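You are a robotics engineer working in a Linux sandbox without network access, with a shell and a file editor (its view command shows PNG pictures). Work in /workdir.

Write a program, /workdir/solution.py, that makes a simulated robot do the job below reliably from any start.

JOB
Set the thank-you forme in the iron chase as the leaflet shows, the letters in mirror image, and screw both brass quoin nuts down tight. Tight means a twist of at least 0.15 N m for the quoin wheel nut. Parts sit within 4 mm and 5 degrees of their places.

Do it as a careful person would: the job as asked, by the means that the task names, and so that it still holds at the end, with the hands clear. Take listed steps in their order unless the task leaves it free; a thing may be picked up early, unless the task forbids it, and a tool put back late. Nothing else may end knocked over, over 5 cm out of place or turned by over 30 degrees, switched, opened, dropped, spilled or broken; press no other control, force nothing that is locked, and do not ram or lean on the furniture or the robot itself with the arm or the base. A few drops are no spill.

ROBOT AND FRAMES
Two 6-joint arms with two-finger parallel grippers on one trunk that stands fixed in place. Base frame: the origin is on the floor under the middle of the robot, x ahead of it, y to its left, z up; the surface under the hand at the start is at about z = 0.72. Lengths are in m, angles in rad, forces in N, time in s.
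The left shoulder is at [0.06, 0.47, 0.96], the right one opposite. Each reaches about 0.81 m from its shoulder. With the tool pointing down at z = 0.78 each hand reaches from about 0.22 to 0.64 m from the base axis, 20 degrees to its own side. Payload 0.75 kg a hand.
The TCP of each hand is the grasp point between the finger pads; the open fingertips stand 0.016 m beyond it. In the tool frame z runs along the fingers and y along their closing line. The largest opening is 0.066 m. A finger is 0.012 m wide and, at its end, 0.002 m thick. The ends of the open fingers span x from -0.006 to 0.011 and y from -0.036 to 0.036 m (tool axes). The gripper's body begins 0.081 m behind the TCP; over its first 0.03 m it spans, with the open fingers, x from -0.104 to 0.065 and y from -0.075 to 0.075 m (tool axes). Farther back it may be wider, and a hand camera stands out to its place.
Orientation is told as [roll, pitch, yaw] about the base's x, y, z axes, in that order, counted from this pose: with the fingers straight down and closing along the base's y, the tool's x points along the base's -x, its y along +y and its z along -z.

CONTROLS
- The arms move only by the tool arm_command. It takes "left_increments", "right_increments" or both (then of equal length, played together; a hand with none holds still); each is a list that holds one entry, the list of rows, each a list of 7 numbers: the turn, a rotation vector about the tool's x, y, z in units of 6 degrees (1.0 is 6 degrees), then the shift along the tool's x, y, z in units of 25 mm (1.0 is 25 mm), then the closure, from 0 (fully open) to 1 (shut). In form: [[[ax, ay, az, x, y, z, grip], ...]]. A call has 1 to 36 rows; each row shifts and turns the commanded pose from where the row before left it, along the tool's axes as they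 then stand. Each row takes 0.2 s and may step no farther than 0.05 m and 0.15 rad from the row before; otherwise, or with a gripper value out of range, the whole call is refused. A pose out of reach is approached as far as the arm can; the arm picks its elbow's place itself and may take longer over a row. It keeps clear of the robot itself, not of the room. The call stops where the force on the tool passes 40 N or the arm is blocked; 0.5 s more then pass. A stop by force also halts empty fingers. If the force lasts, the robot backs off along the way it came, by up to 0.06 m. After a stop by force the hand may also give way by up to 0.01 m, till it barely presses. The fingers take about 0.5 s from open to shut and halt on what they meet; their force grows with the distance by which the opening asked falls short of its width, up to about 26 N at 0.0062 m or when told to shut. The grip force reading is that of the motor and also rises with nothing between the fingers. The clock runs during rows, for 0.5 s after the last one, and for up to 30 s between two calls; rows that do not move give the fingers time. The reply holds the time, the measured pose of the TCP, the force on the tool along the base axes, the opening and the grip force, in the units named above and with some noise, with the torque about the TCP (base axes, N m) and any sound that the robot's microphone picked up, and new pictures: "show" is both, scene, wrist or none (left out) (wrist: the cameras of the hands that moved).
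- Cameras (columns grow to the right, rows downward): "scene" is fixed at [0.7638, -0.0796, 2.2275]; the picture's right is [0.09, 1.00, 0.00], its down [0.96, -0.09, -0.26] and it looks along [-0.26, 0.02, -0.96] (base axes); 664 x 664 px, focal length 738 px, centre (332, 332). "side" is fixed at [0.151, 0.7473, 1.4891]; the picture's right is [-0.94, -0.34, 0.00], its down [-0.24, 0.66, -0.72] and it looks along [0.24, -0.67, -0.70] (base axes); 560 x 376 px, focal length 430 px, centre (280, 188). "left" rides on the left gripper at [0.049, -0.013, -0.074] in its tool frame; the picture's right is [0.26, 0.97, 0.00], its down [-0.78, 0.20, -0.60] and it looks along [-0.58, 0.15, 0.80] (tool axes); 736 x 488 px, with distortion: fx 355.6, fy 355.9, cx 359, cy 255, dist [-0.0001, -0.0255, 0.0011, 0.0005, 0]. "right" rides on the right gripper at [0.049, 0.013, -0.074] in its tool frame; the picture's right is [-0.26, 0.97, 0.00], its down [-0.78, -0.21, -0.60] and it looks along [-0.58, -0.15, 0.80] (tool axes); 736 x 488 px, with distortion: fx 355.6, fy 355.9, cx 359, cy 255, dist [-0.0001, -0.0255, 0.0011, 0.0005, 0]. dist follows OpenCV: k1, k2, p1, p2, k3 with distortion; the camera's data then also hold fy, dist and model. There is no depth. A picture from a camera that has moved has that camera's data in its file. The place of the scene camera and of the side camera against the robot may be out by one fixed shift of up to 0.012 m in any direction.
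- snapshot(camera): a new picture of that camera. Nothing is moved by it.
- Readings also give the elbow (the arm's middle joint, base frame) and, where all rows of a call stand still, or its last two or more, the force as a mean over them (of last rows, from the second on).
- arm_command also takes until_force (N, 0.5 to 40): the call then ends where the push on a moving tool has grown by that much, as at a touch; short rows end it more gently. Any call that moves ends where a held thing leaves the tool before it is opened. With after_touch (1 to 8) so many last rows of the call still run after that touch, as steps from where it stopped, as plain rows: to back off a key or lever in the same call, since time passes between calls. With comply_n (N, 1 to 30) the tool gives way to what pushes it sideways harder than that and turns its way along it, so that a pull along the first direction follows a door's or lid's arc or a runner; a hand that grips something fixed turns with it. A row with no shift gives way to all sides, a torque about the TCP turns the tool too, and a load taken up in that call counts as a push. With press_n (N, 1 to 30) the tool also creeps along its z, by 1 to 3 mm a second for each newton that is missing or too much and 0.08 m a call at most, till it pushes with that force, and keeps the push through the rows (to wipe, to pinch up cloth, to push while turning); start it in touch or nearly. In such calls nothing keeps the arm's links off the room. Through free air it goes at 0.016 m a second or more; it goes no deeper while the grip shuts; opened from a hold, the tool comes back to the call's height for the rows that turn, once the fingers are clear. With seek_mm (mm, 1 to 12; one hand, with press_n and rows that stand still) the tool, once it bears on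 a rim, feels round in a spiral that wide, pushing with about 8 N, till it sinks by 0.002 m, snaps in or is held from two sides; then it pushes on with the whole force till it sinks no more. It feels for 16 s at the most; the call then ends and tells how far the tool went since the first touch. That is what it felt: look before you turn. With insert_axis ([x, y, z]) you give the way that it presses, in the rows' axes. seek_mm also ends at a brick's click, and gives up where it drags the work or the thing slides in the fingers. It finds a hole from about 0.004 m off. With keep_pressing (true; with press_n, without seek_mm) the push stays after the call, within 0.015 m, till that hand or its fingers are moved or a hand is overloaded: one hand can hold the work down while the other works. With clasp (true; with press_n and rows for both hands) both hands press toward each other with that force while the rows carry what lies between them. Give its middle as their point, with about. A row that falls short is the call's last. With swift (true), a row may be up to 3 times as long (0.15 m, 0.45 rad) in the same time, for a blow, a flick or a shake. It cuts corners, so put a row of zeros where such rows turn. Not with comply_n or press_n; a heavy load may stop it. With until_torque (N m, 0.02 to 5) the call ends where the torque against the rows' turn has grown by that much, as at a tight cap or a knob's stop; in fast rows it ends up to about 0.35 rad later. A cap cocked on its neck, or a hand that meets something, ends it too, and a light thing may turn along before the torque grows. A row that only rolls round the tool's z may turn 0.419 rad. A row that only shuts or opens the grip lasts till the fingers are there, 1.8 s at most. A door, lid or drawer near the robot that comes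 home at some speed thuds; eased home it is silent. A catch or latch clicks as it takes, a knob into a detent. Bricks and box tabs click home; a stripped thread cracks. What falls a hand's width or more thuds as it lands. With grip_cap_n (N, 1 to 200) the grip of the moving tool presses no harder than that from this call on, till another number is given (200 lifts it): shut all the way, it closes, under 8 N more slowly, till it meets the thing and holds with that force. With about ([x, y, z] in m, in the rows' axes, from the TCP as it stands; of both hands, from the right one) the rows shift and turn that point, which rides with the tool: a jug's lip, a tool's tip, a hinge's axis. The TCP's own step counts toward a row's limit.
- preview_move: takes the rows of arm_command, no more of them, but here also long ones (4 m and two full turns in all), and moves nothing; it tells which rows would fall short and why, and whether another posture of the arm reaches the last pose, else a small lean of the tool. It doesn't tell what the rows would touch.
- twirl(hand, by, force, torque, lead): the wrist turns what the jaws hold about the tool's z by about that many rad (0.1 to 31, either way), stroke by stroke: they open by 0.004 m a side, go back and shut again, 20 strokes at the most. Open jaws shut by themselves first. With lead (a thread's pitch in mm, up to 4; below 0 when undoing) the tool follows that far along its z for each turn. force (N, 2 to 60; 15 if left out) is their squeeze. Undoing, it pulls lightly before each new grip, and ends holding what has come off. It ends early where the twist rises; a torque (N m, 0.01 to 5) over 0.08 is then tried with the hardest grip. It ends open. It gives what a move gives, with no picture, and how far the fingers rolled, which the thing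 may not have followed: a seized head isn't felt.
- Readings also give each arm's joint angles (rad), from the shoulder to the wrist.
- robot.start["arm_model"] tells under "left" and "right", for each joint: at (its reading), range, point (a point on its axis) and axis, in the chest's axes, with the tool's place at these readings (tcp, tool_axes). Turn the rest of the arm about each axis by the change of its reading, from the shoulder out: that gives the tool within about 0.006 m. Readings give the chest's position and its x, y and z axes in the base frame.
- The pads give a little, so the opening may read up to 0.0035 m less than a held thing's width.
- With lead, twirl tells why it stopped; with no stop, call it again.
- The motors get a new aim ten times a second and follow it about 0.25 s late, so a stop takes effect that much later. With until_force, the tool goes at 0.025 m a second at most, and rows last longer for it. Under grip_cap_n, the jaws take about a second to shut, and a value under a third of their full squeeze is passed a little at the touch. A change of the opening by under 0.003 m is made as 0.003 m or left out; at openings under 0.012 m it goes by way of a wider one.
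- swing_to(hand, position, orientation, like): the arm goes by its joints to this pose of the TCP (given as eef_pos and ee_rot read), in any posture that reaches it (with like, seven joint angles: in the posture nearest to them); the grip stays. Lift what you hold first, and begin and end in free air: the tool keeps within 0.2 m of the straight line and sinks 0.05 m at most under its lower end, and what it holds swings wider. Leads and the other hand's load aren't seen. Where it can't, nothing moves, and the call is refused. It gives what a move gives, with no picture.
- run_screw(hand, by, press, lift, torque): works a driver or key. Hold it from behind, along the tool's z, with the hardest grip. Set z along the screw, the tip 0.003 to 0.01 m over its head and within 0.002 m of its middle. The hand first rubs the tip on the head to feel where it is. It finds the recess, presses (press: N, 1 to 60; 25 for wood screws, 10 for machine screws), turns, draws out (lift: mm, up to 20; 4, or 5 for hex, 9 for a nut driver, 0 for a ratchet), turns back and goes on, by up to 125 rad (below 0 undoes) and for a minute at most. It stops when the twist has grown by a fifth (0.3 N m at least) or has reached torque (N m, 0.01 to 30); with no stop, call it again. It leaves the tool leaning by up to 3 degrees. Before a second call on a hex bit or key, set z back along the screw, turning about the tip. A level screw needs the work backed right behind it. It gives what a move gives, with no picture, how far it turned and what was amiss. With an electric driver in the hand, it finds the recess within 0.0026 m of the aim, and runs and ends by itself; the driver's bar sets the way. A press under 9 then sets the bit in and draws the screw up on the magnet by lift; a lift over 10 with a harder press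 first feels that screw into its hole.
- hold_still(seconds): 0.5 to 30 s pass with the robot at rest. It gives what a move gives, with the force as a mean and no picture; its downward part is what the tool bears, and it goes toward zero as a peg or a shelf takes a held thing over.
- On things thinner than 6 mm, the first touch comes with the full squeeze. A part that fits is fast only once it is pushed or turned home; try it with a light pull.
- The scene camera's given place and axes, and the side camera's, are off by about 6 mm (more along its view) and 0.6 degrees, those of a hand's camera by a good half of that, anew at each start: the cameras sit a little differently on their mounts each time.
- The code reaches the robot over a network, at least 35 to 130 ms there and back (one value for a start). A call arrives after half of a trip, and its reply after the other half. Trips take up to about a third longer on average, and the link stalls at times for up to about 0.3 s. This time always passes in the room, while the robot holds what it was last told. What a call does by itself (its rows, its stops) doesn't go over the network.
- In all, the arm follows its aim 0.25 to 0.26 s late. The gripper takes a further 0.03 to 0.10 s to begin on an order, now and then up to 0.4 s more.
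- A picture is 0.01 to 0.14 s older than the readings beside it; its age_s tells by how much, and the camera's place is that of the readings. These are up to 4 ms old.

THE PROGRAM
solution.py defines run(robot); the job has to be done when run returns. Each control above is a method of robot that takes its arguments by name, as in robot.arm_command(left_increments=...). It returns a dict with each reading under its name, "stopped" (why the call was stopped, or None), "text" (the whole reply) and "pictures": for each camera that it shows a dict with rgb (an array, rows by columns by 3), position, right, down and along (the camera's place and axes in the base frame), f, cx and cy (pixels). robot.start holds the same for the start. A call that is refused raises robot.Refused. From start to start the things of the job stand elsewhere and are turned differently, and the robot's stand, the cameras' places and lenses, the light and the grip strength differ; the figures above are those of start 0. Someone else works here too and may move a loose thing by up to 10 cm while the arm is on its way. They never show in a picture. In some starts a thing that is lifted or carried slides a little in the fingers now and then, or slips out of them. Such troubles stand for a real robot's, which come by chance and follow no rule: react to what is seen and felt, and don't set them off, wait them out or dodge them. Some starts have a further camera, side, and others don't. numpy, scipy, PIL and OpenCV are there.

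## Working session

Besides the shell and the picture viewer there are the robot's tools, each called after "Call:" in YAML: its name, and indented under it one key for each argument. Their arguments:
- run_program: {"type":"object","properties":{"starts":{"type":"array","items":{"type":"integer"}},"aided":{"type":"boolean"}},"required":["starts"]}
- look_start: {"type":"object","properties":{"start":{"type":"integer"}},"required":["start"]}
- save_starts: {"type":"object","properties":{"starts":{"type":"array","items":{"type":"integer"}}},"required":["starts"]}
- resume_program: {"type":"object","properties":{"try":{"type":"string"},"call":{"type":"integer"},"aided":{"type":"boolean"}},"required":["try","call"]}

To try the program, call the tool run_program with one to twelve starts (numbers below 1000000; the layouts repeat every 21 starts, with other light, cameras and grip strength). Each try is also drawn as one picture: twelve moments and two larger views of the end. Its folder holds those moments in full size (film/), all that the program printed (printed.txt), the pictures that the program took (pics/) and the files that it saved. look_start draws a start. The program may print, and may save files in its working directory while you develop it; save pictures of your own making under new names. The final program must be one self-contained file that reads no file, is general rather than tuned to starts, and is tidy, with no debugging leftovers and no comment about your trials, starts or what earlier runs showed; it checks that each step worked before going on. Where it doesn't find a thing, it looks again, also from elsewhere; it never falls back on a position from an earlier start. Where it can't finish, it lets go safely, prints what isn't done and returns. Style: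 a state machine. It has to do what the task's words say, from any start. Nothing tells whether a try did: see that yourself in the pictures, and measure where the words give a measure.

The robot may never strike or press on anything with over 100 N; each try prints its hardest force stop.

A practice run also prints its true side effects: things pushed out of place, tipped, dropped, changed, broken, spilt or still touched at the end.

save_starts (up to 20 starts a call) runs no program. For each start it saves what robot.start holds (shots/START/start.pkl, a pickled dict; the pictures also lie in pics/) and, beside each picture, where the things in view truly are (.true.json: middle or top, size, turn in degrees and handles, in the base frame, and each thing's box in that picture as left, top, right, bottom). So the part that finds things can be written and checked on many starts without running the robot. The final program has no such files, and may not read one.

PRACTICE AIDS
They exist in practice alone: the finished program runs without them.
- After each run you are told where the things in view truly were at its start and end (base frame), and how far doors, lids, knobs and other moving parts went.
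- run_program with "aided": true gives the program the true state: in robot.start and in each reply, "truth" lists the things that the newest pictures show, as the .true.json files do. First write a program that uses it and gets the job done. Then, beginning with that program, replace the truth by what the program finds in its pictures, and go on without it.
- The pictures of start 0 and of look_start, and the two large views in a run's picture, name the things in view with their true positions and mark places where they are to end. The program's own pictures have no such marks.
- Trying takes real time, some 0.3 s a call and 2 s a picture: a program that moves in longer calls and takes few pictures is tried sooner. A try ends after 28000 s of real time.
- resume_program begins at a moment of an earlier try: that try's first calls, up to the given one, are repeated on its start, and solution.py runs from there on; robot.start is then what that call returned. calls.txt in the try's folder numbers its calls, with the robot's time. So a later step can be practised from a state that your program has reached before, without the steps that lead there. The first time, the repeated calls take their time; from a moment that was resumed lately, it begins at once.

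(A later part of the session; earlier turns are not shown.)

```bash
cd /workdir; cat src/50_chase.py src/60_parts.py src/62_tracking.py
```

```text
# --------------------------------------------------------------- the chase

TABLE = 720.0
SURE_TABLE = 470.0
BED = 726.0
WALL = 14.0
INSIDE = (177.6, 204.2)
OUTSIDE = (209.6, 236.2)
PLATE = (226.0, 272.6)
FRAME_RIMS = rim(rectangle(*INSIDE)[::-1], WALL, 4, BRIGHT) + rim(rectangle(*OUTSIDE), WALL, 4, BRIGHT)
FRAME_BAND = rim(rectangle(*(np.add(INSIDE, OUTSIDE) / 2)), WALL, 10, BRIGHT)
STUDS = ((-75.1, 13.3), (0.0, -88.2))
STUD = (8.0, 8.0, 22.7)


def chase_shape(eye):
    """The chase's dark frame where it stands out against what lies behind it."""
    return FRAME_RIMS[~FRAME_RIMS.faces(eye)]


def frame_scores(view, poses):
    """How much the view looks like a dark frame at each of these poses, from 0 to 1."""
    samples = [view.project(moved(poses, FRAME_BAND.points + aside * FRAME_BAND.outward)) for aside in (0, 14, -22)]
    dark, outer, inner = (np.log(view.sample(view.rgb, pixels) @ BRIGHT + 8) for pixels in samples)
    free = np.prod([view.sample(view.free, pixels) for pixels in samples], 0)
    return (np.clip(np.minimum(outer, inner) - dark, -0.1, 0.3) * free).mean(1) / 0.3


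def find_chase(view):
    """The chase's rough pose from a view of the whole table, and how sure that is."""
    x, y = grid(500 + span(220, 5), span(300, 5))
    found = [(level(x, y, BED, yaw), frame_scores(view, level(x, y, BED, yaw))) for yaw in span(0.3, 0.06)]
    poses, scores = max(found, key=lambda pair: pair[1].max())
    return poses[scores.argmax()], scores.max()


class Calibration:
    """Finds the chase's pose and the arms' joint offsets from the hands' views of the chase."""
    CHASE_SPREAD = [25, 25, 0.02]
    ERROR_SPREAD = [0.016, 0.007, 0.007, 0.05, 0.05, 0.05, 0.004, 0.004]

    def __init__(self, rough):
        self.rough = rough
        self.spread = np.array(self.CHASE_SPREAD + 2 * self.ERROR_SPREAD)
        self.values = np.zeros(len(self.spread))
        self.views = []

    def chase_at(self, values):
        return self.rough @ level(values[..., 0], values[..., 1], 0, values[..., 2])

    @staticmethod
    def columns(arm):
        return slice(3, 11) if arm.side == "left" else slice(11, 19)

    def seen_at(self, view, values):
        """Where the chase would show in a view that was taken with other offsets."""
        camera = view.arm.camera(view.joints, values[..., self.columns(view.arm)])
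        return view.pose @ inverse(camera) @ self.chase_at(values)

    def square_up(self, views):
        """Offsets for which the straight edges round the chase run along its sides."""
        planes = []
        for view in views:
            ends = view.segments()
            near = np.abs(moved(inverse(self.rough), view.on_level(ends.mean(1), BED))[:, :2]) < np.add(OUTSIDE, 90) / 2
            rays = view.rays(ends[near.all(1)])
            planes.append(np.cross(rays[:, 0], rays[:, 1]))

        def misses(change):
            sides = [(inverse(view.pose) @ self.seen_at(view, self.values + change * self.spread))[:3, :2] for view in views]
            return np.concatenate([np.abs(plane @ side).min(1) / 0.002 for plane, side in zip(planes, sides)] + [change])

        change = np.zeros(len(self.values))
        for scale in (10, 4, 1.5):
            change = least_squares(misses, change, loss="cauchy", f_scale=scale, max_nfev=15).x
        return self.values + change * self.spread

    def slide(self, views, values):
        """The chase shifted to where the views show its frame best."""
        trials = np.tile(values, (31 * 31, 1))
        trials[:, :2] = np.stack(grid(span(45, 3), span(45, 3)), -1)
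        return trials[sum(frame_scores(view, self.seen_at(view, trials)) for view in views).argmax()]

    def refine(self, views, values):
        return fit(views, chase_shape, lambda trial: [self.seen_at(view, trial) for view in views],
                   self.spread, (16, 12, 9, 7, 5, 4, 4), values)

    def first_fit(self, views):
        """The best fit to these views alone, begun from several places."""
        guess, best = self.slide(views, self.square_up(views)), None
        for offset in sorted(itertools.product((0, -6, 6), repeat=2), key=length):
            found = self.refine(views, guess + np.r_[offset, np.zeros(len(guess) - 2)])
            best = found if best is None or found.share > best.share else best
            if best.share > 0.92:
                break
        return best

    def merged(self, views, values):
        """Values that come nearest to these for the new views and to the present ones for the earlier views."""
        wanted = ([(view, inverse(self.seen_at(view, values))) for view in views]
                  + [(view, inverse(self.seen_at(view, self.values))) for view in self.views])

        def misses(scaled):
            return np.concatenate([untwist(back @ self.seen_at(view, scaled * self.spread)) * [2, 2, 2, 200, 200, 200]
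                                   for view, back in wanted] + [scaled])

        return least_squares(misses, values / self.spread, max_nfev=15).x * self.spread

    def add(self, views):
        """Takes in one arm's views and says whether they agree with the chase's shape."""
        found = self.first_fit(views)
        if found.share < 0.8 or found.matched < 30 * len(views):
            return False
        self.values = self.refine(self.views + views, self.merged(views, found.values)).values
        self.views += views
        for view in self.views:
            view.arm.errors = self.values[self.columns(view.arm)]
        return True
# --------------------------------------------------------------- the parts

def mirrored(half):
    return np.r_[half, np.multiply(half, [-1, 1])[::-1]]


def half_turned(half):
    return np.r_[half, np.negative(half)]


def quartered(quarter):
    return mirrored(np.r_[quarter, np.multiply(quarter, [1, -1])[::-1]])


# For each block its width, then its face's outline and holes as seen from above: (right, up), clockwise.
GLYPHS = {
    "T": (25, mirrored([(10.5, 18.7), (10.5, 12.3), (3.2, 12.3), (3.2, -18.7)])),
    "H": (30, quartered([(6.6, 3.2), (6.6, 18.7), (12.9, 18.7)])),
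    "A": (32, mirrored([(3.5, 18.6), (14.1, -18.6), (7.3, -18.6), (4.7, -10.3)]), mirrored([(0, 6.5), (3.1, -4.9)])),
    "N": (30, half_turned([(-13.2, 18.5), (-7, 18.5), (-7, -6.6), (6.4, 18.5), (13.2, 18.5)])),
    "K": (27, [(-11.5, 18.6), (-4.8, 18.6), (5.3, 3), (5.3, 18.6), (11.5, 18.6), (11.5, -18.6), (5.3, -18.6), (5.3, -3), (1.9, -3),
               (-4.8, -18.6), (-11.5, -18.6), (-2.3, 3.5)]),
    "Y": (28, mirrored([(0, 6.3), (5.2, 18.7), (12.1, 18.7), (3.2, -2.8), (3.2, -18.7)])),
    "O": (31, quartered([(0, 18.6), (6.9, 16.8), (12.3, 11.2), (14, 0)]),
          quartered([(0, 12.3), (3.7, 11.2), (6.8, 8.1), (7.5, 0)])),
    "U": (29, mirrored([(0, -12.2), (3.3, -11.3), (5.5, -8.8), (6.3, -5.7), (6.3, 18.7), (12.6, 18.7), (12.6, -6.3), (10.8, -12.3),
                        (6.4, -16.8), (0, -18.6)])),
    "heart": (28, mirrored([(0, 7), (2.7, 9.2), (5.8, 10), (9.4, 9), (11.7, 6.1), (12.1, 2.7), (11, -0.1),
                            (0, -12.9)])),
    "E": (24, [(-10, 18.5), (10, 18.5), (10, -18.5), (-10, -18.5), (-10, -12.2), (3.7, -12.2), (3.7, -3.1), (-8, -3.1),
               (-8, 3.1), (3.7, 3.1), (3.7, 12.2), (-10, 12.2)]),
    "L": (23, [(3.1, 18.6), (9.2, 18.6), (9.2, -18.6), (-9.2, -18.6), (-9.2, -12.5), (3.1, -12.5)]),
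}
STENCIL_STEP = 0.5
QUOIN_HOLE = 9.4
QUOIN_ENDS = np.array([[88.0, 0, 0], [-88.0, 0, 0]])
NUT_HOLE = 8.4


def stencil_of(*layers):
    """A picture (rows along x) of polygons, each painted with its value over the ones before."""
    half = int(max(length(np.array(polygon)).max() for polygon, _ in layers) / STENCIL_STEP) + 4
    image = np.zeros((2 * half + 1, 2 * half + 1), np.float32)
    for polygon, value in layers:
        cv2.fillPoly(image, [np.round((polygon[:, ::-1] / STENCIL_STEP + half) * 16).astype(np.int32)], value, shift=4)
    return image


class Kind:
    """A kind of part: its size and edges, and a stencil that is 1 where it has its tint and -1 where it has not.

    A tint is the logarithm of red over green and of green over blue, less the table's; without one, dark counts.
    """

    def __init__(self, name, size, period, rims, tint, stencil, stencil_z, body=()):
        self.name, self.size, self.period, self.rims, self.body = name, size, period, rims, list(body)
        self.tint, self.stencil, self.stencil_z = tint, stencil, stencil_z
        stride = max(2, len(stencil) // 60)
        inner = np.abs(cv2.blur(stencil, (3, 3))) > 0.99
        rows, columns = (axis * stride for axis in np.nonzero(inner[::stride, ::stride]))
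        self.spots = np.c_[(np.c_[rows, columns] - len(stencil) // 2) * STENCIL_STEP, np.full(len(rows), stencil_z)]
        self.tinted = stencil[rows, columns] > 0

    def shape(self, eye, whole=False):
        """The edges that show from the eye; whole, also those that need a bare background."""
        outlines = [outline.silhouette(eye, depth) for outline, depth in self.rims + self.body * whole]
        return sum(outlines[1:], outlines[0])

    def kernel(self, yaw, step):
        """The stencil, turned and coarsened, with weights that sum to 1 on the tint and to -1 off it."""
        middle, half = len(self.stencil) // 2, int(len(self.stencil) * STENCIL_STEP / step / 2) + 1
        warp = cv2.getRotationMatrix2D((middle, middle), np.degrees(yaw), STENCIL_STEP / step) + [0, 0, half - middle]
        kernel = cv2.warpAffine(cv2.blur(self.stencil, (3, 3)), warp, (2 * half + 1, 2 * half + 1))
        on, off = np.maximum(kernel, 0), np.maximum(-kernel, 0)
        return on / on.sum() - off / off.sum()


def block_kind(name, width, face, *holes):
    face, *holes = (np.array(polygon, float)[::-1, ::-1] * [1, -1] for polygon in (face, *holes))
    rims = [(rim(polygon, 23, 2, GREEN), 3) for polygon in [face] + [hole[::-1] for hole in holes]]
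    stencil = stencil_of((rectangle(42, width), 1), (face, -1), *((hole, 1) for hole in holes))
    return Kind(name, (42, width, 23), np.pi if name in "HNO" else 2 * np.pi, rims, (0.235, 0.39), stencil, 22,
                [(rim(rectangle(42, width), 20, 2, -YELLOW), 20)])


def bar_kind(name, long, wide, tint, contrast):
    stencil = stencil_of((rectangle(long + 24, wide + 24), -1), (rectangle(long + 8, wide + 8), 0),
                         (rectangle(long, wide), 1))
    return Kind(name, (long, wide, 14), np.pi, [(rim(rectangle(long, wide), 14, 3, -contrast), 14)], tint, stencil, 7)


BLOCKS = {name: block_kind(name, *glyph) for name, glyph in GLYPHS.items()}
WIDE = bar_kind("wide furniture", 144, 27, (0.145, 0.27), YELLOW)
NARROW = bar_kind("narrow furniture", 150, 16, (0.23, 0.14), RED)
REGLET = bar_kind("reglet", 144, 12, (0.8, 0.05), RED)
QUOIN = Kind("quoin", (176, 26, 14), np.pi,
             [(rim(rectangle(176, 26), 14, 3, BRIGHT, True), 0), (rim(circle(QUOIN_HOLE, 24), 14, 2, BRIGHT), 0)], None,
             stencil_of((circle(24, 16), -1), (circle(13, 16), 0), (circle(8, 16), 1)), 14)
NUT = Kind("nut", (24, 24, 8), 0,
           [(rim(circle(24, 32), 8, 3, -YELLOW), 8), (rim(circle(NUT_HOLE, 16), 8, 2, YELLOW), 0)], (0.18, 0.6),
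           stencil_of((circle(44, 16), -1), (circle(32, 16), 0), (circle(23, 16), 1), (circle(11, 16), -1)), 7)
KINDS = [*BLOCKS.values(), WIDE, NARROW, REGLET, QUOIN, NUT]


@dataclass(eq=False)
class Thing:
    kind: Kind
    pose: np.ndarray
    score: float = 0.0

    @property
    def box(self):
        return Box(self.pose, self.kind.size)

    def overlaps(self, other):
        """Whether the two cannot both be where they are taken to be."""
        def reaches(one, two):
            spine = np.outer(np.linspace(-0.5, 0.5, 21), [one.kind.size[0] - one.kind.size[1], 0, 0]) + [0, 0, 4]
            return two.box.distance(moved(one.pose, spine)).min() < one.kind.size[1] / 4
        return reaches(self, other) or reaches(other, self)


class Spotter:
    """Finds the parts that lie on the table or on the chase's bed in one view."""
    STEP = 2.0

    def __init__(self, view, blockers, bed, edge):
        self.view, self.blockers, self.bed = view, blockers, bed
        x, y = np.meshgrid(np.arange(126, 820, 4 * self.STEP), np.arange(-780, 740, 4 * self.STEP), indexing="ij")
        points = np.stack([x, y, np.full_like(x, TABLE + 14)], -1)
        clear = self.clear(points.reshape(-1, 3)).reshape(x.shape)
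        middle = clear & (y > edge) & (y < SURE_TABLE)
        if middle.sum() > 100:
            view.arm.table_colour = np.median(np.log(view.colours(points[middle]) + 10), 0)
        left, top, wide, high = cv2.boundingRect(clear.astype(np.uint8))
        steps = np.moveaxis(np.mgrid[:4 * high + 1, :4 * wide + 1, :1], 0, -1)[:, :, 0]
        self.points = points[top, left] * [1, 1, 0] + self.STEP * steps
        self.open = self.clear(self.points.reshape(-1, 3) + [0, 0, TABLE + 14]).reshape(steps.shape[:2])
        self.maps = {}

    def clear(self, points):
        """Whether these points are in view, near enough and seen steeply enough."""
        way = self.view.eye - points
        return self.view.sees(points, self.blockers) & (length(way) < 450) & (way[:, 2] > 0.65 * length(way))

    def shades(self, points):
        """The tints (as complex numbers) and the lightness at these points."""
        red, green, blue = np.moveaxis(np.log(self.view.colours(points) + 10) - self.view.arm.table_colour, -1, 0)
        return red - green + 1j * (green - blue), green

    def table_edge(self, known):
        """How far to the right the bare table shows, going on from its known edge."""
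        tints, lightness = self.shades(self.points + [0, 0, TABLE])
        bare = self.open & (np.abs(tints) < 0.1) & (np.abs(lightness) < 0.6)
        strips = self.points[0, :, 1]
        other = strips[(strips < known) & (bare.sum(0) < np.maximum(25, self.open.sum(0) / 4))]
        return min(known, other.max(initial=strips[0])) if strips[-1] > known else known

    def tone(self, kind, points):
        """How far the colours at these points have the kind's tint, from 0 to 1; on a block, 0 is ink."""
        tints, lightness = self.shades(points)
        dark = np.clip(-lightness / 0.8, 0, 1)
        if kind.tint is None:
            return dark
        ratio = tints / complex(*kind.tint)
        tinted = np.minimum(np.abs(ratio), 1) * np.exp(-(np.angle(ratio) / 0.4) ** 2)
        return 0.5 + (tinted - dark * (1 - tinted) ** 0.5) / 2 if kind.name in BLOCKS else tinted

    def candidates(self, kind):
        """Rough poses at which the kind's stencil fits."""
        if kind.tint not in self.maps:
            tone = self.tone(kind, self.points + [0, 0, TABLE + kind.stencil_z])
            unknown = 0.5 if kind.name in BLOCKS else 0.2
            self.maps[kind.tint] = np.where(self.open, tone, unknown).astype(np.float32)
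        tone = self.maps[kind.tint]
        if (tone > 0.7).sum() < 4:
            return []
        yaws = [0.0] if kind in (QUOIN, NUT) else np.arange(0, kind.period - 0.01, np.pi / min(kind.size[0] // 2.3, 45))
        scores = np.array([cv2.filter2D(tone, -1, kind.kernel(yaw, self.STEP)) for yaw in yaws])
        best = scores.max(0)
        peaks = np.argwhere((best == ndimage.maximum_filter(best, 13)) & (best > 0.35))
        return [Thing(kind, level(*self.points[i, j, :2], TABLE, yaws[scores[:, i, j].argmax()]), best[i, j])
                for i, j in peaks]

    def on_bare_table(self, thing):
        ring = moved(thing.pose, rim(rectangle(*np.add(thing.kind.size[:2], 16)), 0, 4, BRIGHT).points)
        tints, lightness = self.shades(ring[self.view.sees(ring, self.blockers + [thing.box])])
        return ((np.abs(tints) < 0.17) & (lightness > -0.9)).sum() / max(len(tints), 1)

    def check(self, rough):
        """The thing with its edges fitted and a score from 0 to 1 for how well it matches."""
        kind, pose = rough.kind, rough.pose
        if self.bed.distance(origin(pose)[None])[0] < 1:
            pose = raised(pose, BED - origin(pose)[2])
        if kind is QUOIN:
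            poses = pose @ turn(2, span(np.pi / 2, 0.015))
            pose = poses[edge_scores(self.view, kind.rims[0][0], poses, 1.5).argmax()]
        spread = [3 if kind is QUOIN else kind.size[0] / 12, 3, 0, 0, 0, 0.08 if kind.period else 0]
        found = fit_pose([self.view], kind.shape, pose, spread, (7, 5, 4), self.blockers)
        thing, spots = Thing(kind, found.pose), moved(found.pose, kind.spots)
        clear, tone = self.clear(spots), self.tone(kind, spots)
        on, off = clear & kind.tinted, clear & ~kind.tinted
        in_view = self.clear(moved(found.pose, kind.rims[0][0].points)).mean()
        if min(in_view, on.sum() / kind.tinted.sum()) > (0.55 if kind.size[0] > 100 else 0.85) and off.any():
            thing.score = ((tone[on].mean() - tone[off].mean()) * found.share * (0.6 + 0.4 * in_view)
                           * min(1, self.on_bare_table(thing) / 0.7))
        return thing

    def misses(self, thing):
        """Whether the thing's place is in full view and the thing is not there."""
        return self.clear(thing.box.surface(15)).all() and self.check(thing).score < 0.1

    def things(self, least=0.35):
        rough = [thing for kind in KINDS for thing in self.candidates(kind)]
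        rough = [thing for thing in rough if not any(
            other.kind.tint == thing.kind.tint and other.score > thing.score + 0.12
            and length(origin(other.pose - thing.pose)) < 25 for other in rough)]
        kept = []
        for thing in sorted(map(self.check, rough), key=lambda thing: -thing.score):
            if thing.score > least and not any(thing.overlaps(other) for other in kept):
                kept.append(thing)
        return kept
def find_near(view, thing, reach, blockers):
    """Fits a thing that lies within reach of its last known pose."""
    kind = thing.kind
    outline = visible_outline(view, kind.shape, thing.pose, blockers)
    swing = reach / kind.size[0] * 1.5 * bool(kind.period)
    x, y, yaw = grid(span(reach, 1.2), span(reach, 1.2), span(swing, 2.5 / kind.size[0]))
    poses = thing.pose @ level(x, y, 0, yaw)
    scores = -0.002 * (np.hypot(x, y) + np.abs(yaw) * kind.size[0] / 2)
    if len(outline.points):
        scores += edge_scores(view, outline, poses, 1.0)
    spread = [2, 2, 0.2, 0, 0, 3 / kind.size[0] * bool(kind.period)]
    return fit_pose([view], kind.shape, poses[scores.argmax()], spread, (7, 5, 4), blockers)


def find_in_hand(view, arm, standing=False):
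    """Fits the load. While it stands, its height is known; in the air it may have slid down or been pushed about."""
    tip = level(*tip_of(arm.pose), heading(arm.pose))
    held = inverse(tip) @ arm.pose @ arm.in_hand

    def fitted(spread, reaches, sunk=0.0, pivot=0.0):
        return fit([view], lambda eye: arm.load.kind.shape(eye, whole=True),
                   lambda values: [tip @ turn(1, pivot) @ twist(values) @ held],
                   np.array(spread), reaches, np.array([0, 0, -sunk, 0, 0, 0]))

    def best(fits):
        return max(fits, key=lambda found: found.matched)

    if standing:
        near = fitted([1.5, 0.5, 0.3, 0.005, 0.005, 0.015], (8, 5, 4, 4))
    else:
        near = best(fitted([0.2, 0.3, 1.5, 0.005, 0.03, 0.008], (5, 4, 4), sunk) for sunk in (0, 2.5, 5))
    pivots = [0.0] if standing or near.share > 0.7 else span(0.75, 0.15)
    far = best(fitted([2, 0.7, 1.5, 0.015, 0.04, 0.02], (22, 15, 10, 7, 5, 4), pivot=pivot) for pivot in pivots)
    return far if far.matched > 1.15 * near.matched else near


def centred(in_hand, grip):
    """A part's pose in the hand once the fingers have shut on it, which takes up any error across them."""
    error = untwist(in_hand @ grip)
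    return twist(error * [1, 0, 1, 0, 1, 0]) @ inverse(grip)


def find_on_stud(view, seat):
    """Fits a nut that is somewhere on the stud over this seat."""
    return max((fit_pose([view], NUT.shape, raised(seat, height), [0.6, 0.6, 2, 0, 0, 0], (8, 5, 4))
                for height in (0, 3, 6, 9)), key=lambda found: found.matched)
```

```bash
cd /workdir; cat src/65_leaflet.py src/70_room.py src/75_forme.py src/85_survey.py
```

```text
# ------------------------------------------------------------- the leaflet

LEAFLET = (305.0, 420.0)
LEAFLET_LEAN = np.radians(30)
LEAFLET_FACE = turn(1, LEAFLET_LEAN - np.pi / 2)
TILTED_PANEL = np.array([(48, 42), (-36, 54), (-48, -45), (38, -66)])
PANELS = [TILTED_PANEL + middle for middle in ((202, 140), (198, 5), (198, -130), (57, 140), (74, 4))]
PANELS.append(rectangle(105, 122) + (72, -137))
LEAFLET_PRINT = sum((rim(panel, 0, 20, BRIGHT) for panel in PANELS[1:]), rim(PANELS[0], 0, 20, BRIGHT)).placed(LEAFLET_FACE)


def find_leaflet(view):
    """The pose of the middle of the leaflet's foot, by its six dark pictures, and how sure that is."""
    def best(poses, aside):
        scores = edge_scores(view, LEAFLET_PRINT, poses, aside)
        return poses[scores.argmax()], scores.max()

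    x, y = grid(700 + span(168, 12), span(480, 12))
    pose, _ = max((best(level(x, y, TABLE, yaw), 10) for yaw in span(0.56, 0.07)), key=lambda pair: pair[1])
    x, y, yaw = grid(span(14, 2), span(14, 2), span(0.07, 0.01))
    return best(pose @ level(x, y, 0, yaw), 4)


def leaflet_box(foot, width=LEAFLET[1] + 30):
    """The room that the leaflet and its stand take, with some to spare."""
    return Box(foot @ turn(1, LEAFLET_LEAN) @ shift(94, 0, -10), (200, width, LEAFLET[0] + 30))
# ------------------------------------------------- the room and ways through it

TABLE_TOP = Box(shift(500, 0, TABLE - 50), (2000, 2000, 50))
STAND_FRONT = 177.0
STAND = [Box(shift(STAND_FRONT - 200, 0, 766), (400, 1400, 72))] + [Box(shift(x, y, 830), (150, 150, 190))
                                                                  for x, y, _ in SHOULDERS.values()]
UNDER_STAND = Box(shift(STAND_FRONT - 200, 0, 700), (400, 1400, 138))


def clearance(points, boxes, most=40.0):
    """The least distance of each set of points (last but one axis) from the boxes, up to most."""
    least = np.full(points.shape[:-2], float(most))
    middles = np.einsum("...ij->...j", points) / points.shape[-2]
    radii = length(points - middles[..., None, :]).max(-1)
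    for box in boxes:
        near = box.distance(middles.reshape(-1, 3)).reshape(radii.shape) - radii < least
        if near.any():
            least[near] = np.minimum(least[near], box.distance(points[near]).min(-1))
    return least


class Room:
    """What is known to stand on the table."""

    def __init__(self):
        self.chase = None
        self.leaflet = leaflet_box(shift(560, 0, TABLE), 1600)
        self.edge = -SURE_TABLE
        self.loose = []
        self.placed = {}
        self.taken = []
        self.tried = []

    def walls(self):
        thick = (OUTSIDE[0] - INSIDE[0]) / 2
        x, y = (np.array(INSIDE) + thick) / 2
        return ([Box(self.chase @ shift(side * x, 0, 0), (thick, OUTSIDE[1], WALL)) for side in (1, -1)]
                + [Box(self.chase @ shift(0, side * y, 0), (OUTSIDE[0], thick, WALL)) for side in (1, -1)])

    def studs(self):
        return [Box(self.chase @ shift(*stud, 0), STUD) for stud in STUDS]

    def bed(self):
        return Box(raised(self.chase, TABLE - BED), (*PLATE, BED - TABLE))

    def counter(self):
        """The counter beside the table's right edge, and the trays on it."""
        return [Box(shift(700, self.edge - gap - 200, TABLE), (1000, 400, high)) for gap, high in ((8, 72), (38, 108))]

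    def on_bed(self, thing):
        return self.bed().distance(origin(thing.pose)[None])[0] < 1

    def boxes(self, *left_out):
        return [thing.box for thing in self.loose + list(self.placed.values()) if thing not in left_out]

    def blockers(self, *left_out):
        """What may hide a thing."""
        return STAND + [self.leaflet] + ([] if self.chase is None else self.walls() + self.studs()) + self.boxes(*left_out)

    def obstacles(self, *left_out):
        """What a part has to keep clear of."""
        return self.blockers(*left_out) + self.counter()

    def hazards(self, *left_out):
        """What a hand that comes from above has to keep clear of."""
        return self.obstacles(*left_out) + [self.bed(), UNDER_STAND]

    def distrust(self, hands):
        """A cost for hand poses that are much like those that have failed."""
        return sum(6 * np.exp(-(length(tip_of(hands) - tip_of(tried)) / 30) ** 2
                              - 10 * (3 - (hands[..., :3, :3] * tried[:3, :3]).sum((-1, -2)))) for tried in self.tried)

    def forget(self, thing):
        self.loose = [other for other in self.loose if other is not thing]
        self.placed = {slot: other for slot, other in self.placed.items() if other is not thing}

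    def spot(self, view):
        """Brings the loose things up to date with a view; gives its spotter and what it found."""
        spotter = Spotter(view, self.blockers(*self.loose), self.bed(), self.edge)
        found = [new for new in spotter.things() if not any(
            old.kind is not new.kind and old.score > new.score + 0.1 and old.overlaps(new) for old in self.loose)]
        self.loose = found + [old for old in self.loose
                              if not any(old.overlaps(new) for new in found) and not spotter.misses(old)]
        self.edge = min([spotter.table_edge(self.edge)]
                        + [thing.box.surface(50)[:, 1].min() for thing in found if thing.score > 0.6])
        return spotter, found

    def route(self, arm, end):
        """The lowest clear way to a pose: up, across and down. On its way a stretched arm may dip."""
        points, boxes = arm.extent(), self.obstacles(arm.load) + [TABLE_TOP]
        start, best = arm.pose, None
        haste = min(1, length(origin(end - start)[:2]) / 80)
        heights = tip_of(start)[2], tip_of(end)[2]
        detours = sorted(itertools.product(range(0, 260, 12), (0, -50, 50, -120)), key=lambda way: way[0] + abs(way[1]) / 3)
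        for rise, bulge in detours:
            first, last = (raised(pose, max(0, min(heights) + rise - z)) for pose, z in zip((start, end), heights))
            across = sweep(arm.side, first, last, np.linspace(0, 1, 40), bulge)
            if arm.slack(across)[1:-1].min() < min(0.01, arm.slack(start)):
                continue
            wanted = np.minimum(10, 3 + 0.25 * np.minimum(*(length(origin(across - pose)) for pose in (start, end))))
            dips = haste * np.interp(arm.joints_for(across)[:, 2], [0.7, 1.5], [20, 6])
            spare = (clearance(moved(raised(across, -dips), points), boxes, 12) - wanted).min()
            if best is None or spare > best[0] + 0.5:
                best = spare, first, last, bulge
            if spare >= 0:
                break
        if best is None:
            raise Setback("no way to the pose")
        _, first, last, bulge = best
        legs = [sweep(arm.side, first, last, eased(first, last, 22 if arm.load else 30), bulge)]
        if origin(first - start)[2] > 1:
            legs.insert(0, straight(start, first, eased(start, first, 20)))
        if origin(last - end)[2] > 1:
            legs.append(straight(last, end, eased(last, end, 20)))
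        return np.concatenate(legs)

    def viewpoint(self, arm, sights, distance, facing=None, slant=0.0):
        """A pose from which the arm's camera has these points in clear view, from about that slant.

        Facing tells how far the hand is turned from pointing away from its shoulder; left out, it turns little.
        """
        target = sights.mean(0)
        away = np.arctan2(*(target - SHOULDERS[arm.side])[1::-1])
        turns = span(2.4, 0.3) if facing is None else facing + span(0.25, 0.25)
        yaw, lean, roll, far = grid(away + turns, span(0.9, 0.1), span(0.6, 0.15), [1.0, 1.2, 1.5])
        poses = hand_pose(0, 0, 0, yaw, lean, roll)
        camera = poses @ arm.mount
        ray = camera[:, :3, :3] @ [0, -0.34, 0.94]
        poses[:, :3, 3] += target - ray * (distance * far)[:, None] - origin(camera)
        cost = (np.arccos(-ray[:, 2]) - slant) ** 2 + 0.3 * roll ** 2 + 0.5 * (far - 1)
        cost += 0.02 * wrap(yaw - heading(arm.pose)) ** 2 * (facing is None)
        poses, cost = (values[arm.slack(poses) > 0.08] for values in (poses, cost))
        cost += 1 - arm.blank.sees(moved(inverse(poses), sights)).mean(1)
        cost += 3 * (STAND[0].crossed(origin(poses @ arm.mount), sights) < 1).mean(1)
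        for pose in poses[np.argsort(cost)[:300]]:
            placed = moved(pose, hand_points(FULL_OPENING))
            if placed[:, 2].min() > TABLE + 45 and clearance(placed[None], self.obstacles())[0] > 18:
                return pose
        return None
# --------------------------------------------------------------- the forme

@dataclass(eq=False)
class Slot:
    """A part's place in the chase's frame, with the forme pushed into the far left corner, and the gap it may keep."""
    kind: Kind
    pose: np.ndarray
    play: float = 1.5
    setbacks: int = 0
    offered: bool = False
    turns: int = 0
    firm_readings: int = 0


def forme():
    """The slots in the leaflet's order."""
    far, left = np.array(INSIDE) / 2
    side_x, x = far - NARROW.size[0] / 2, far
    slots = [Slot(NARROW, shift(side_x, left - NARROW.size[1] / 2, 0))]
    rows = [[WIDE], [BLOCKS[name] for name in "KNAHT"], [REGLET], [BLOCKS[name] for name in ("heart", *"UOY", "heart")],
            [WIDE]]
    for row in rows:
        y = left - NARROW.size[1]
        for kind in row:
            upright = kind.name in BLOCKS
            deep, wide = kind.size[:2] if upright else kind.size[1::-1]
            slots.append(Slot(kind, level(x - deep / 2, y - wide / 2, 0, 0 if upright else np.pi / 2)))
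            y -= wide
        x -= deep
    slots.append(Slot(NARROW, shift(side_x, y - NARROW.size[1] / 2, 0)))
    for slot in (slots[0], slots[-2], slots[-1]):
        slot.play = 0.7
    slots += [Slot(QUOIN, level(*stud, 0, yaw)) for stud, yaw in zip(STUDS, (np.pi / 2, 0))]
    return slots + [Slot(NUT, shift(*stud, WALL)) for stud in STUDS]
# ---------------------------------------------------------- searching the table

class Coverage:
    """The spots on the table that the arms can reach, and which of them a search has yet to see."""
    DISTANCES = (290, 215, 250)
    FACINGS = (0.0, 1.2, -1.2)
    SLIVER = 11
    NEAR = 140

    def __init__(self, near, left_out):
        x, y = grid(np.r_[150, np.arange(205, 800, 30)], span(690, 30))
        spots = np.c_[x, y, np.full_like(y, TABLE + 14)]
        reach = np.min([length((spots - shoulder)[:, :2]) for shoulder in SHOULDERS.values()], 0)
        self.spots = spots[(reach < 730) & (clearance(spots[:, None], left_out) > 30)
                           & ((x > STAND_FRONT) | (length(spots - near) < self.NEAR))]
        self.neighbours = length(self.spots[:, None] - self.spots) < 125
        self.unseen = np.ones(len(self.spots), bool)
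        self.near, self.round = near, 0

    def next_spots(self, side):
        """A patch of unseen spots: a large one, near the place of interest and on this arm's side of the table."""
        gains, far = self.gains(), length(self.spots - self.near)
        costs = (far / 120 - np.sqrt(gains) / 2 + 10 * (gains < self.SLIVER) * (far > self.NEAR)
                 + 3 * (self.spots[:, 1] * SHOULDERS[side][1] < 0))
        first = np.where(self.unseen, costs, np.inf).argmin()
        best = np.where(self.neighbours[first], gains - length(self.spots - self.spots[first]) / 30, -np.inf).argmax()
        patch = self.spots[self.neighbours[best] & self.unseen]
        self.unseen &= length(self.spots - self.spots[first]) > 35
        return patch

    def tick_off(self, spotter):
        around = [spotter.clear(self.spots + offset) for offset in np.c_[circle(44, 4), np.zeros(4)]]
        self.unseen &= ~np.all(around, 0)

    def gains(self):
        """How many unseen spots lie round each spot."""
        return (self.neighbours & self.unseen).sum(1)

    def roughly_done(self):
        return not (self.gains()[self.unseen] >= self.SLIVER).any()

    def goes_on(self, rounds):
        """Whether there is more to see in so many rounds over the table."""
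        if not self.unseen.any() and self.round + 1 < rounds:
            self.unseen[:] = True
            self.round += 1
        return self.unseen.any() and self.round < rounds
```

```bash
cd /workdir; cat src/80_plans.py
```

```text
# ---------------------------------------------------------------- planning

RELEASE = 3.5
APPROACH = 12.0
LOW_FINGERS = (0, 3, 6, 9, 13, 17, 22)
GAPS = np.array([3, 5, 7, 9, 12, 16, 21, 27, 36, 48, 62, 80.0])
PUSH_ROOM = 16.5
STAGING_COST = 5.0
BETWEEN_ARMS = (280, 0)
SKEWS = sorted(itertools.product(span(0.3, 0.1), span(0.6, 0.3)), key=lambda skew: 2 * abs(skew[0]) + abs(skew[1]))
NUT_START = 1.0
NUT_OPENING = 35.0


@dataclass
class Grips:
    """Poses of the hand in a part's frame, with the width between the fingers and a cost for each."""
    poses: np.ndarray
    widths: np.ndarray
    costs: np.ndarray

    def __getitem__(self, keep):
        return Grips(self.poses[keep], self.widths[keep], self.costs[keep])

    def clearance(self, parts, extra, boxes):
        """How far the hand, so much wider open, stays from the boxes with each grip on a part at its pose."""
        hands, least = parts @ self.poses, np.zeros(len(self.poses))
        for width in np.unique(self.widths):
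            these = self.widths == width
            least[these] = clearance(moved(hands[these], finger_points(width + extra, LOW_FINGERS)), boxes, 6)
        return np.minimum(least, clearance(moved(hands, BODY_POINTS), boxes + [TABLE_TOP], 14) - 8)


def grips_for(kind):
    long, wide, _ = kind.size
    if kind is NUT:
        offsets, heights, yaws = [0], [1.5], np.arange(12) * np.pi / 6
    elif kind is QUOIN:
        offsets, heights, yaws = [0, -24, 24], [6.5], [0, np.pi]
    elif kind.name in BLOCKS:
        offsets, heights, yaws = [0], [8, 12], np.arange(4) * np.pi / 2
    else:
        offsets, heights, yaws = np.array([-1, -0.8, -0.4, 0, 0.4, 0.8, 1]) * (long / 2 - 8), [5, 7], [0, np.pi]
    offset, height, yaw, lean = grid(offsets, heights, yaws, np.arange(-6, 8) * 0.11)
    ahead = 4 * np.tan(lean)
    lowest = np.maximum(height, (heights[0] if kind is QUOIN else 1.5) + 5 * np.abs(np.sin(lean)))
    poses = hand_pose(offset + ahead * np.cos(yaw), ahead * np.sin(yaw), lowest, yaw, lean)
    costs = ((25 if kind is NUT else 10) * lean ** 2 + (0.3 + 8 * lean ** 2) * (lean < 0) + 4 * (lean > 0.7)
             + (offset / (6 if kind is QUOIN else 38)) ** 2 + 0.3 * (height - heights[0]))
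    return Grips(poses, np.where((np.abs(np.sin(yaw)) > 0.9) & (kind is not NUT), long, wide), costs)


def twins(thing):
    """The poses in which the thing looks as it does."""
    return [thing.pose, thing.pose @ turn(2, np.pi)] if thing.kind.period == np.pi else [thing.pose]


def set_downs(room, slot, thing):
    """Where a part may be let go on its way into a slot, with a cost for each pose.

    Type and furniture go down a little way off, to leave room for the fingers, and are pushed home afterwards.
    """
    goal = room.chase @ slot.pose
    if slot.kind is QUOIN:
        return raised(goal, np.array([8.5, 9.8, 11.0])), np.array([0, 1.5, 4.0])
    if slot.kind is NUT:
        return goal @ shift(0, 0, 5) @ turn(2, np.arange(18) * np.pi / 9), np.zeros(18)
    x, y, yaw = grid(GAPS, GAPS, span(0.06 if slot.kind.size[0] > 100 else 0, 0.03))
    poses = shift(-x, -y, 0) @ slot.pose @ turn(2, yaw)
    points = moved(poses, Box(np.eye(4), slot.kind.size).surface(4))
    low, high = points.min(1)[:, :2], moved(slot.pose, Box(np.eye(4), slot.kind.size).surface(50)).max(0)[:2]
    usable = (low + np.array(INSIDE) / 2 > PUSH_ROOM - 100 * np.abs(yaw)[:, None]).all(1)
    for stud in STUDS:
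        passing = moved(shift(-x, -y, 0) @ slot.pose, Box(np.eye(4), slot.kind.size).surface(50)).min(1)[:, :2]
        usable &= ~((passing < np.add(stud, 5)) & (high > np.subtract(stud, 5))).all(1)
    spare = clearance(moved(room.chase, points), room.obstacles(thing), 5)
    usable &= spare > 1.8
    costs = 0.08 * (x + y) + 0.0007 * (x ** 2 + y ** 2) + 10 * np.abs(yaw) + 0.6 * np.maximum(0, 3.5 - spare) ** 2
    return (room.chase @ poses)[usable], costs[usable]


def placing_costs(room, arms, slot, thing, grips, margin=JOINT_MARGIN):
    """The set-downs, and what it costs each arm (first axis) to reach each (second) with each grip (third)."""
    poses, costs = set_downs(room, slot, thing)
    turns = turn(2, -np.linspace(0, NUT_START, 6 if slot.kind is NUT else 1))
    strains = np.max([[arm.strain((poses @ turned)[:, None] @ grips.poses, margin) for arm in arms] for turned in turns], 0)
    if slot.kind is QUOIN:
        strains[:, :, np.abs(tip_of(grips.poses)[:, 0]) > 15] = np.inf
    total, others = np.full(strains.shape, np.inf), room.obstacles(thing)
    for index in np.argsort(costs):
        worth = (costs[index] + strains[:, index] < total.min(1)).any(0)
        if worth.any():
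            spare = grips[worth].clearance(poses[index], RELEASE, others)
            cost = np.where(spare > 0.2, costs[index] + 0.4 * np.maximum(0, 2.5 - spare) ** 2, np.inf)
            total[:, index, worth] = cost + strains[:, index, worth]
    return poses, total


def staging_spots(room, thing, period):
    """Free poses on the table between the arms, turned by up to period, with a cost for each."""
    x, y, yaw = grid(np.arange(215, 440, 16), span(280, 20), np.arange(0, max(period, 0.1) - 0.01, np.pi / 8))
    poses = level(x, y, TABLE, yaw)
    boxes = room.obstacles(thing) + room.taken + [room.bed()]
    spare = clearance(moved(poses, Box(np.eye(4), thing.kind.size).surface(12)), boxes, 35)
    return poses[spare > 12], ((35 - spare) / 15)[spare > 12] ** 2


@dataclass
class Transfer:
    """One arm's pick of a thing at a pose, and where it is taken: to a set-down, or to a staging spot for another pick.

    A thing that lies awkwardly is taken with the hand askew, and the shutting fingers tip and turn it by the skew.
    """
    arm: Arm
    pose: np.ndarray
    skew: np.ndarray
    grip: np.ndarray
    width: float
    opening: float
    target: np.ndarray
    staged: bool


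def skews_of(grips, rock, swivel):
    """For each grip, the part's move when the hand is rocked sideways and swivelled about the vertical."""
    feet = level(*tip_of(grips.poses).T[:2], 0, heading(grips.poses))
    return feet @ level(0, 0, grips.widths * abs(rock) / 4, swivel) @ turn(0, rock) @ inverse(feet)


def plan_transfer(room, arms, slot, thing):
    grips, others = grips_for(thing.kind), room.obstacles(thing)
    poses, placing = placing_costs(room, arms, slot, thing, grips)
    spots, spot_costs = staging_spots(room, thing, thing.kind.period)
    onward = 60 + length(origin(spots)[:, :2] - BETWEEN_ARMS) / 20
    at_spots = [arm.strain(spots[:, None] @ grips.poses) for arm in arms]
    for strains, costs in zip(at_spots, placing.min(1, initial=np.inf) + grips.costs):
        onward = np.minimum(onward, (strains + costs).min(1))
    staging = [strains + (spot_costs + onward + STAGING_COST)[:, None] for strains in at_spots]
    best = np.inf, None
    for (rock, swivel), pose, (index, arm) in itertools.product(SKEWS, twins(thing), enumerate(arms)):
        skews, room_to_turn = skews_of(grips, rock, swivel), APPROACH + 28 * abs(swivel)
        ways = [(spots, staging[index], True), (poses, placing[index], False)][:1 if rock or swivel else 2]
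        picking = grips.costs + arm.strain(pose @ skews @ grips.poses) + 20 * abs(rock) + 10 * abs(swivel)
        picking[(grips.widths > thing.kind.size[1]) & (swivel != 0)] = np.inf
        if min((costs + picking).min(initial=np.inf) for _, costs, _ in ways) >= best[0]:
            continue
        spare = grips.clearance(pose @ skews, room_to_turn, others)
        picking = np.where(spare > 0.5, picking + 0.1 * (6 - spare) ** 2, np.inf)
        if swivel:
            swung = clearance(moved(pose @ skews, Box(np.eye(4), thing.kind.size).surface(10)), others, 1)
            picking += np.where(swung > -10, 1 - swung, np.inf)
        for targets, costs, staged in ways:
            costs = costs + picking
            for target, grip in zip(*np.unravel_index(np.argsort(costs, axis=None)[:40], costs.shape)):
                if costs[target, grip] < best[0] and (
                        not staged or grips[[grip]].clearance(targets[target], APPROACH, others)[0] > 2):
                    width = grips.widths[grip]
                    best = costs[target, grip], Transfer(arm, pose, skews[grip], grips.poses[grip], width,
                                                         width + room_to_turn, targets[target], staged)
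    if best[1] is None:
        raise Setback("no way to take it")
    return best[1]


def plan_delivery(room, slot, plan, lay_aside):
    """The plan, fitted to the grip that the hand really has. Where that won't do, the load goes to a staging spot."""
    arm, thing = plan.arm, plan.arm.load
    grip = inverse(arm.in_hand)
    if not (plan.staged or lay_aside):
        held = Grips(grip[None], np.array([plan.width]), np.zeros(1))
        poses, costs = placing_costs(room, [arm], slot, thing, held, JOINT_MARGIN / 3)
        if costs.min(initial=np.inf) < np.inf:
            return replace(plan, target=poses[costs.argmin()])
    spots, costs = staging_spots(room, thing, 2 * np.pi)
    if plan.staged:
        costs += length(origin(spots - plan.target)) + 50 * np.abs(wrap(heading(spots) - heading(plan.target)))
    costs += length(origin(spots)[:, :2] - BETWEEN_ARMS) / 50 + arm.strain(spots @ grip, JOINT_MARGIN / 3)
    costs[clearance(moved(spots @ grip, BODY_POINTS), room.obstacles(thing), 10) < 8] = np.inf
    if costs.min(initial=np.inf) == np.inf:
        raise Setback("no room to lay it down")
    return replace(plan, target=spots[costs.argmin()], staged=True)


@dataclass
class Push:
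    arm: Arm
    opening: float
    start: np.ndarray
    end: np.ndarray
    outcome: np.ndarray


def gaps_to(chase, thing, goal):
    """How far the thing's corners, at most, are short of their places along the chase's two axes."""
    corners = Box(np.eye(4), thing.kind.size).surface(500)
    pose = min(twins(thing), key=lambda twin: abs(wrap(heading(twin) - heading(goal))))
    return ((moved(goal, corners) - moved(pose, corners)) @ chase[:3, :2]).max(0)


def plan_push(room, arms, thing, goal, axis, beyond):
    """A stroke of the fingertips that drives a thing along an axis of the chase, towards its goal and so far beyond."""
    way = room.chase @ turn(2, axis * np.pi / 2)
    corners, home = (moved(inverse(way) @ pose, Box(np.eye(4), thing.kind.size).surface(50)) for pose in (thing.pose, goal))
    face, middle, top = corners[:, 0].min(), corners[:, 1].mean(), min(thing.kind.size[2], 20)
    breadth, best = np.ptp(home[:, 1]), (np.inf, None)
    for opening in [0] + [opening for opening in (16, 56) if opening < breadth - 22]:
        spin, lean, roll, low, run_up, aside = grid(np.arange(0, 4, 2 if opening else 1) * np.pi / 2, span(0.72, 0.12),
                                                    span(0.6, 0.1), [4, 7.5], [5, 2.5], span(20 * (opening > 30), 20))
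        hands = turn(0, roll) @ turn(1, -lean) @ turn(2, spin) @ DOWN @ shift(*-TIP)
        points = moved(hands, finger_points(opening, np.arange(0, 26, 1.5)))
        rise = low - points[..., 2].min(1)
        ahead = np.where(points[..., 2] + rise[:, None] < top, points[..., 0], -99)
        front = ahead.max(1)
        touching = ahead > front[:, None] - 0.6
        sides = [end_of(np.where(touching, points[..., 1], np.nan), axis=1) for end_of in (np.nanmin, np.nanmax)]
        spread = np.minimum(sides[1] - sides[0], breadth)
        overhang = front - points[:, ahead.shape[1] // 2 * np.array([[0], [1]]) + np.arange(10), 0].max((1, 2))
        stop = np.minimum(home[:, 0].min(), face + 14 + 2 * spread)
        start, arrive = (way @ shift(x - front, middle + aside - (sides[0] + sides[1]) / 2, rise) @ hands
                         for x in (face - run_up, stop))
        end = way @ shift(beyond * (stop == home[:, 0].min()), 0, 0) @ inverse(way) @ arrive
        costs = (5 * (lean ** 2 + roll ** 2) + 6 * (overhang / (top - low)) ** 2 - np.sqrt(spread) / 2 + 0.2 * low
                 - 0.5 * run_up + 0.05 * np.abs(aside) + np.where((opening > 0) & (spread < opening), np.inf, 0))
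        fingers, others = finger_points(opening, LOW_FINGERS), room.obstacles(thing)
        for arm in arms:
            strained = costs + (arm.strain(start) + arm.strain(end)) / 2
            usable = strained < best[0]
            if not usable.any():
                continue
            first, last = start[usable], arrive[usable]
            spare = np.minimum.reduce([clearance(moved(first, fingers), others, 5)] + [
                clearance(moved(hand, fingers), others, 3) + 2.5 for hand in ((first + last) / 2, last)] + [
                clearance(moved(hand, BODY_POINTS), others + [TABLE_TOP], 14) - 8 for hand in (first, last)])
            total = np.where(spare > 0.8, strained[usable] + 0.25 * np.maximum(0, 3.5 - spare) ** 2, np.inf)
            total += 1.5 * arm.parked + 0.1 * wrap(heading(first) - heading(arm.pose)) ** 2
            if total.min() < best[0]:
                pick = total.argmin()
                outcome = shift(*way[:3, 0] * (stop[usable][pick] - corners[:, 0].min())) @ thing.pose
                best = total[pick], Push(arm, opening, first[pick], end[usable][pick], outcome)
    return best[1]


def plan_stroke(room, arms, nut, seat):
    """An arm and its poses along a long clockwise turn about a nut's stud, leaning as little as need be."""
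    yaws, options = -np.arange(0, 4 * np.pi, 0.13), []
    fingers, others = finger_points(NUT_OPENING, LOW_FINGERS), room.obstacles(nut)
    for arm, lean in itertools.product(arms, np.arange(0, 0.75, 0.05)):
        hands = seat @ turn(2, yaws) @ hand_pose(4 * np.tan(lean), 0, 2.5 + 5 * np.sin(lean), 0, lean)
        strains = arm.strain(hands)
        usable = ((strains < 1.2) & (clearance(moved(hands, fingers), others, 3) > 1.5)
                  & (clearance(moved(hands, BODY_POINTS), others + [TABLE_TOP], 10) > 8))
        usable[1:] &= np.abs(np.diff(arm.joints_for(hands), axis=0)).max(1) < 0.3
        runs, count = ndimage.label(usable)
        if count:
            run = np.flatnonzero(runs == np.bincount(runs)[1:].argmax() + 1)
            run = run[max(0, len(run) // 2 - 15):][:30]
            options.append((15 / len(run) + 4 * lean + strains[run].mean() / 2, arm, hands[run]))
    if not options:
        raise Setback("no way to turn the nut")
    return min(options, key=lambda option: option[0])[1:]
```

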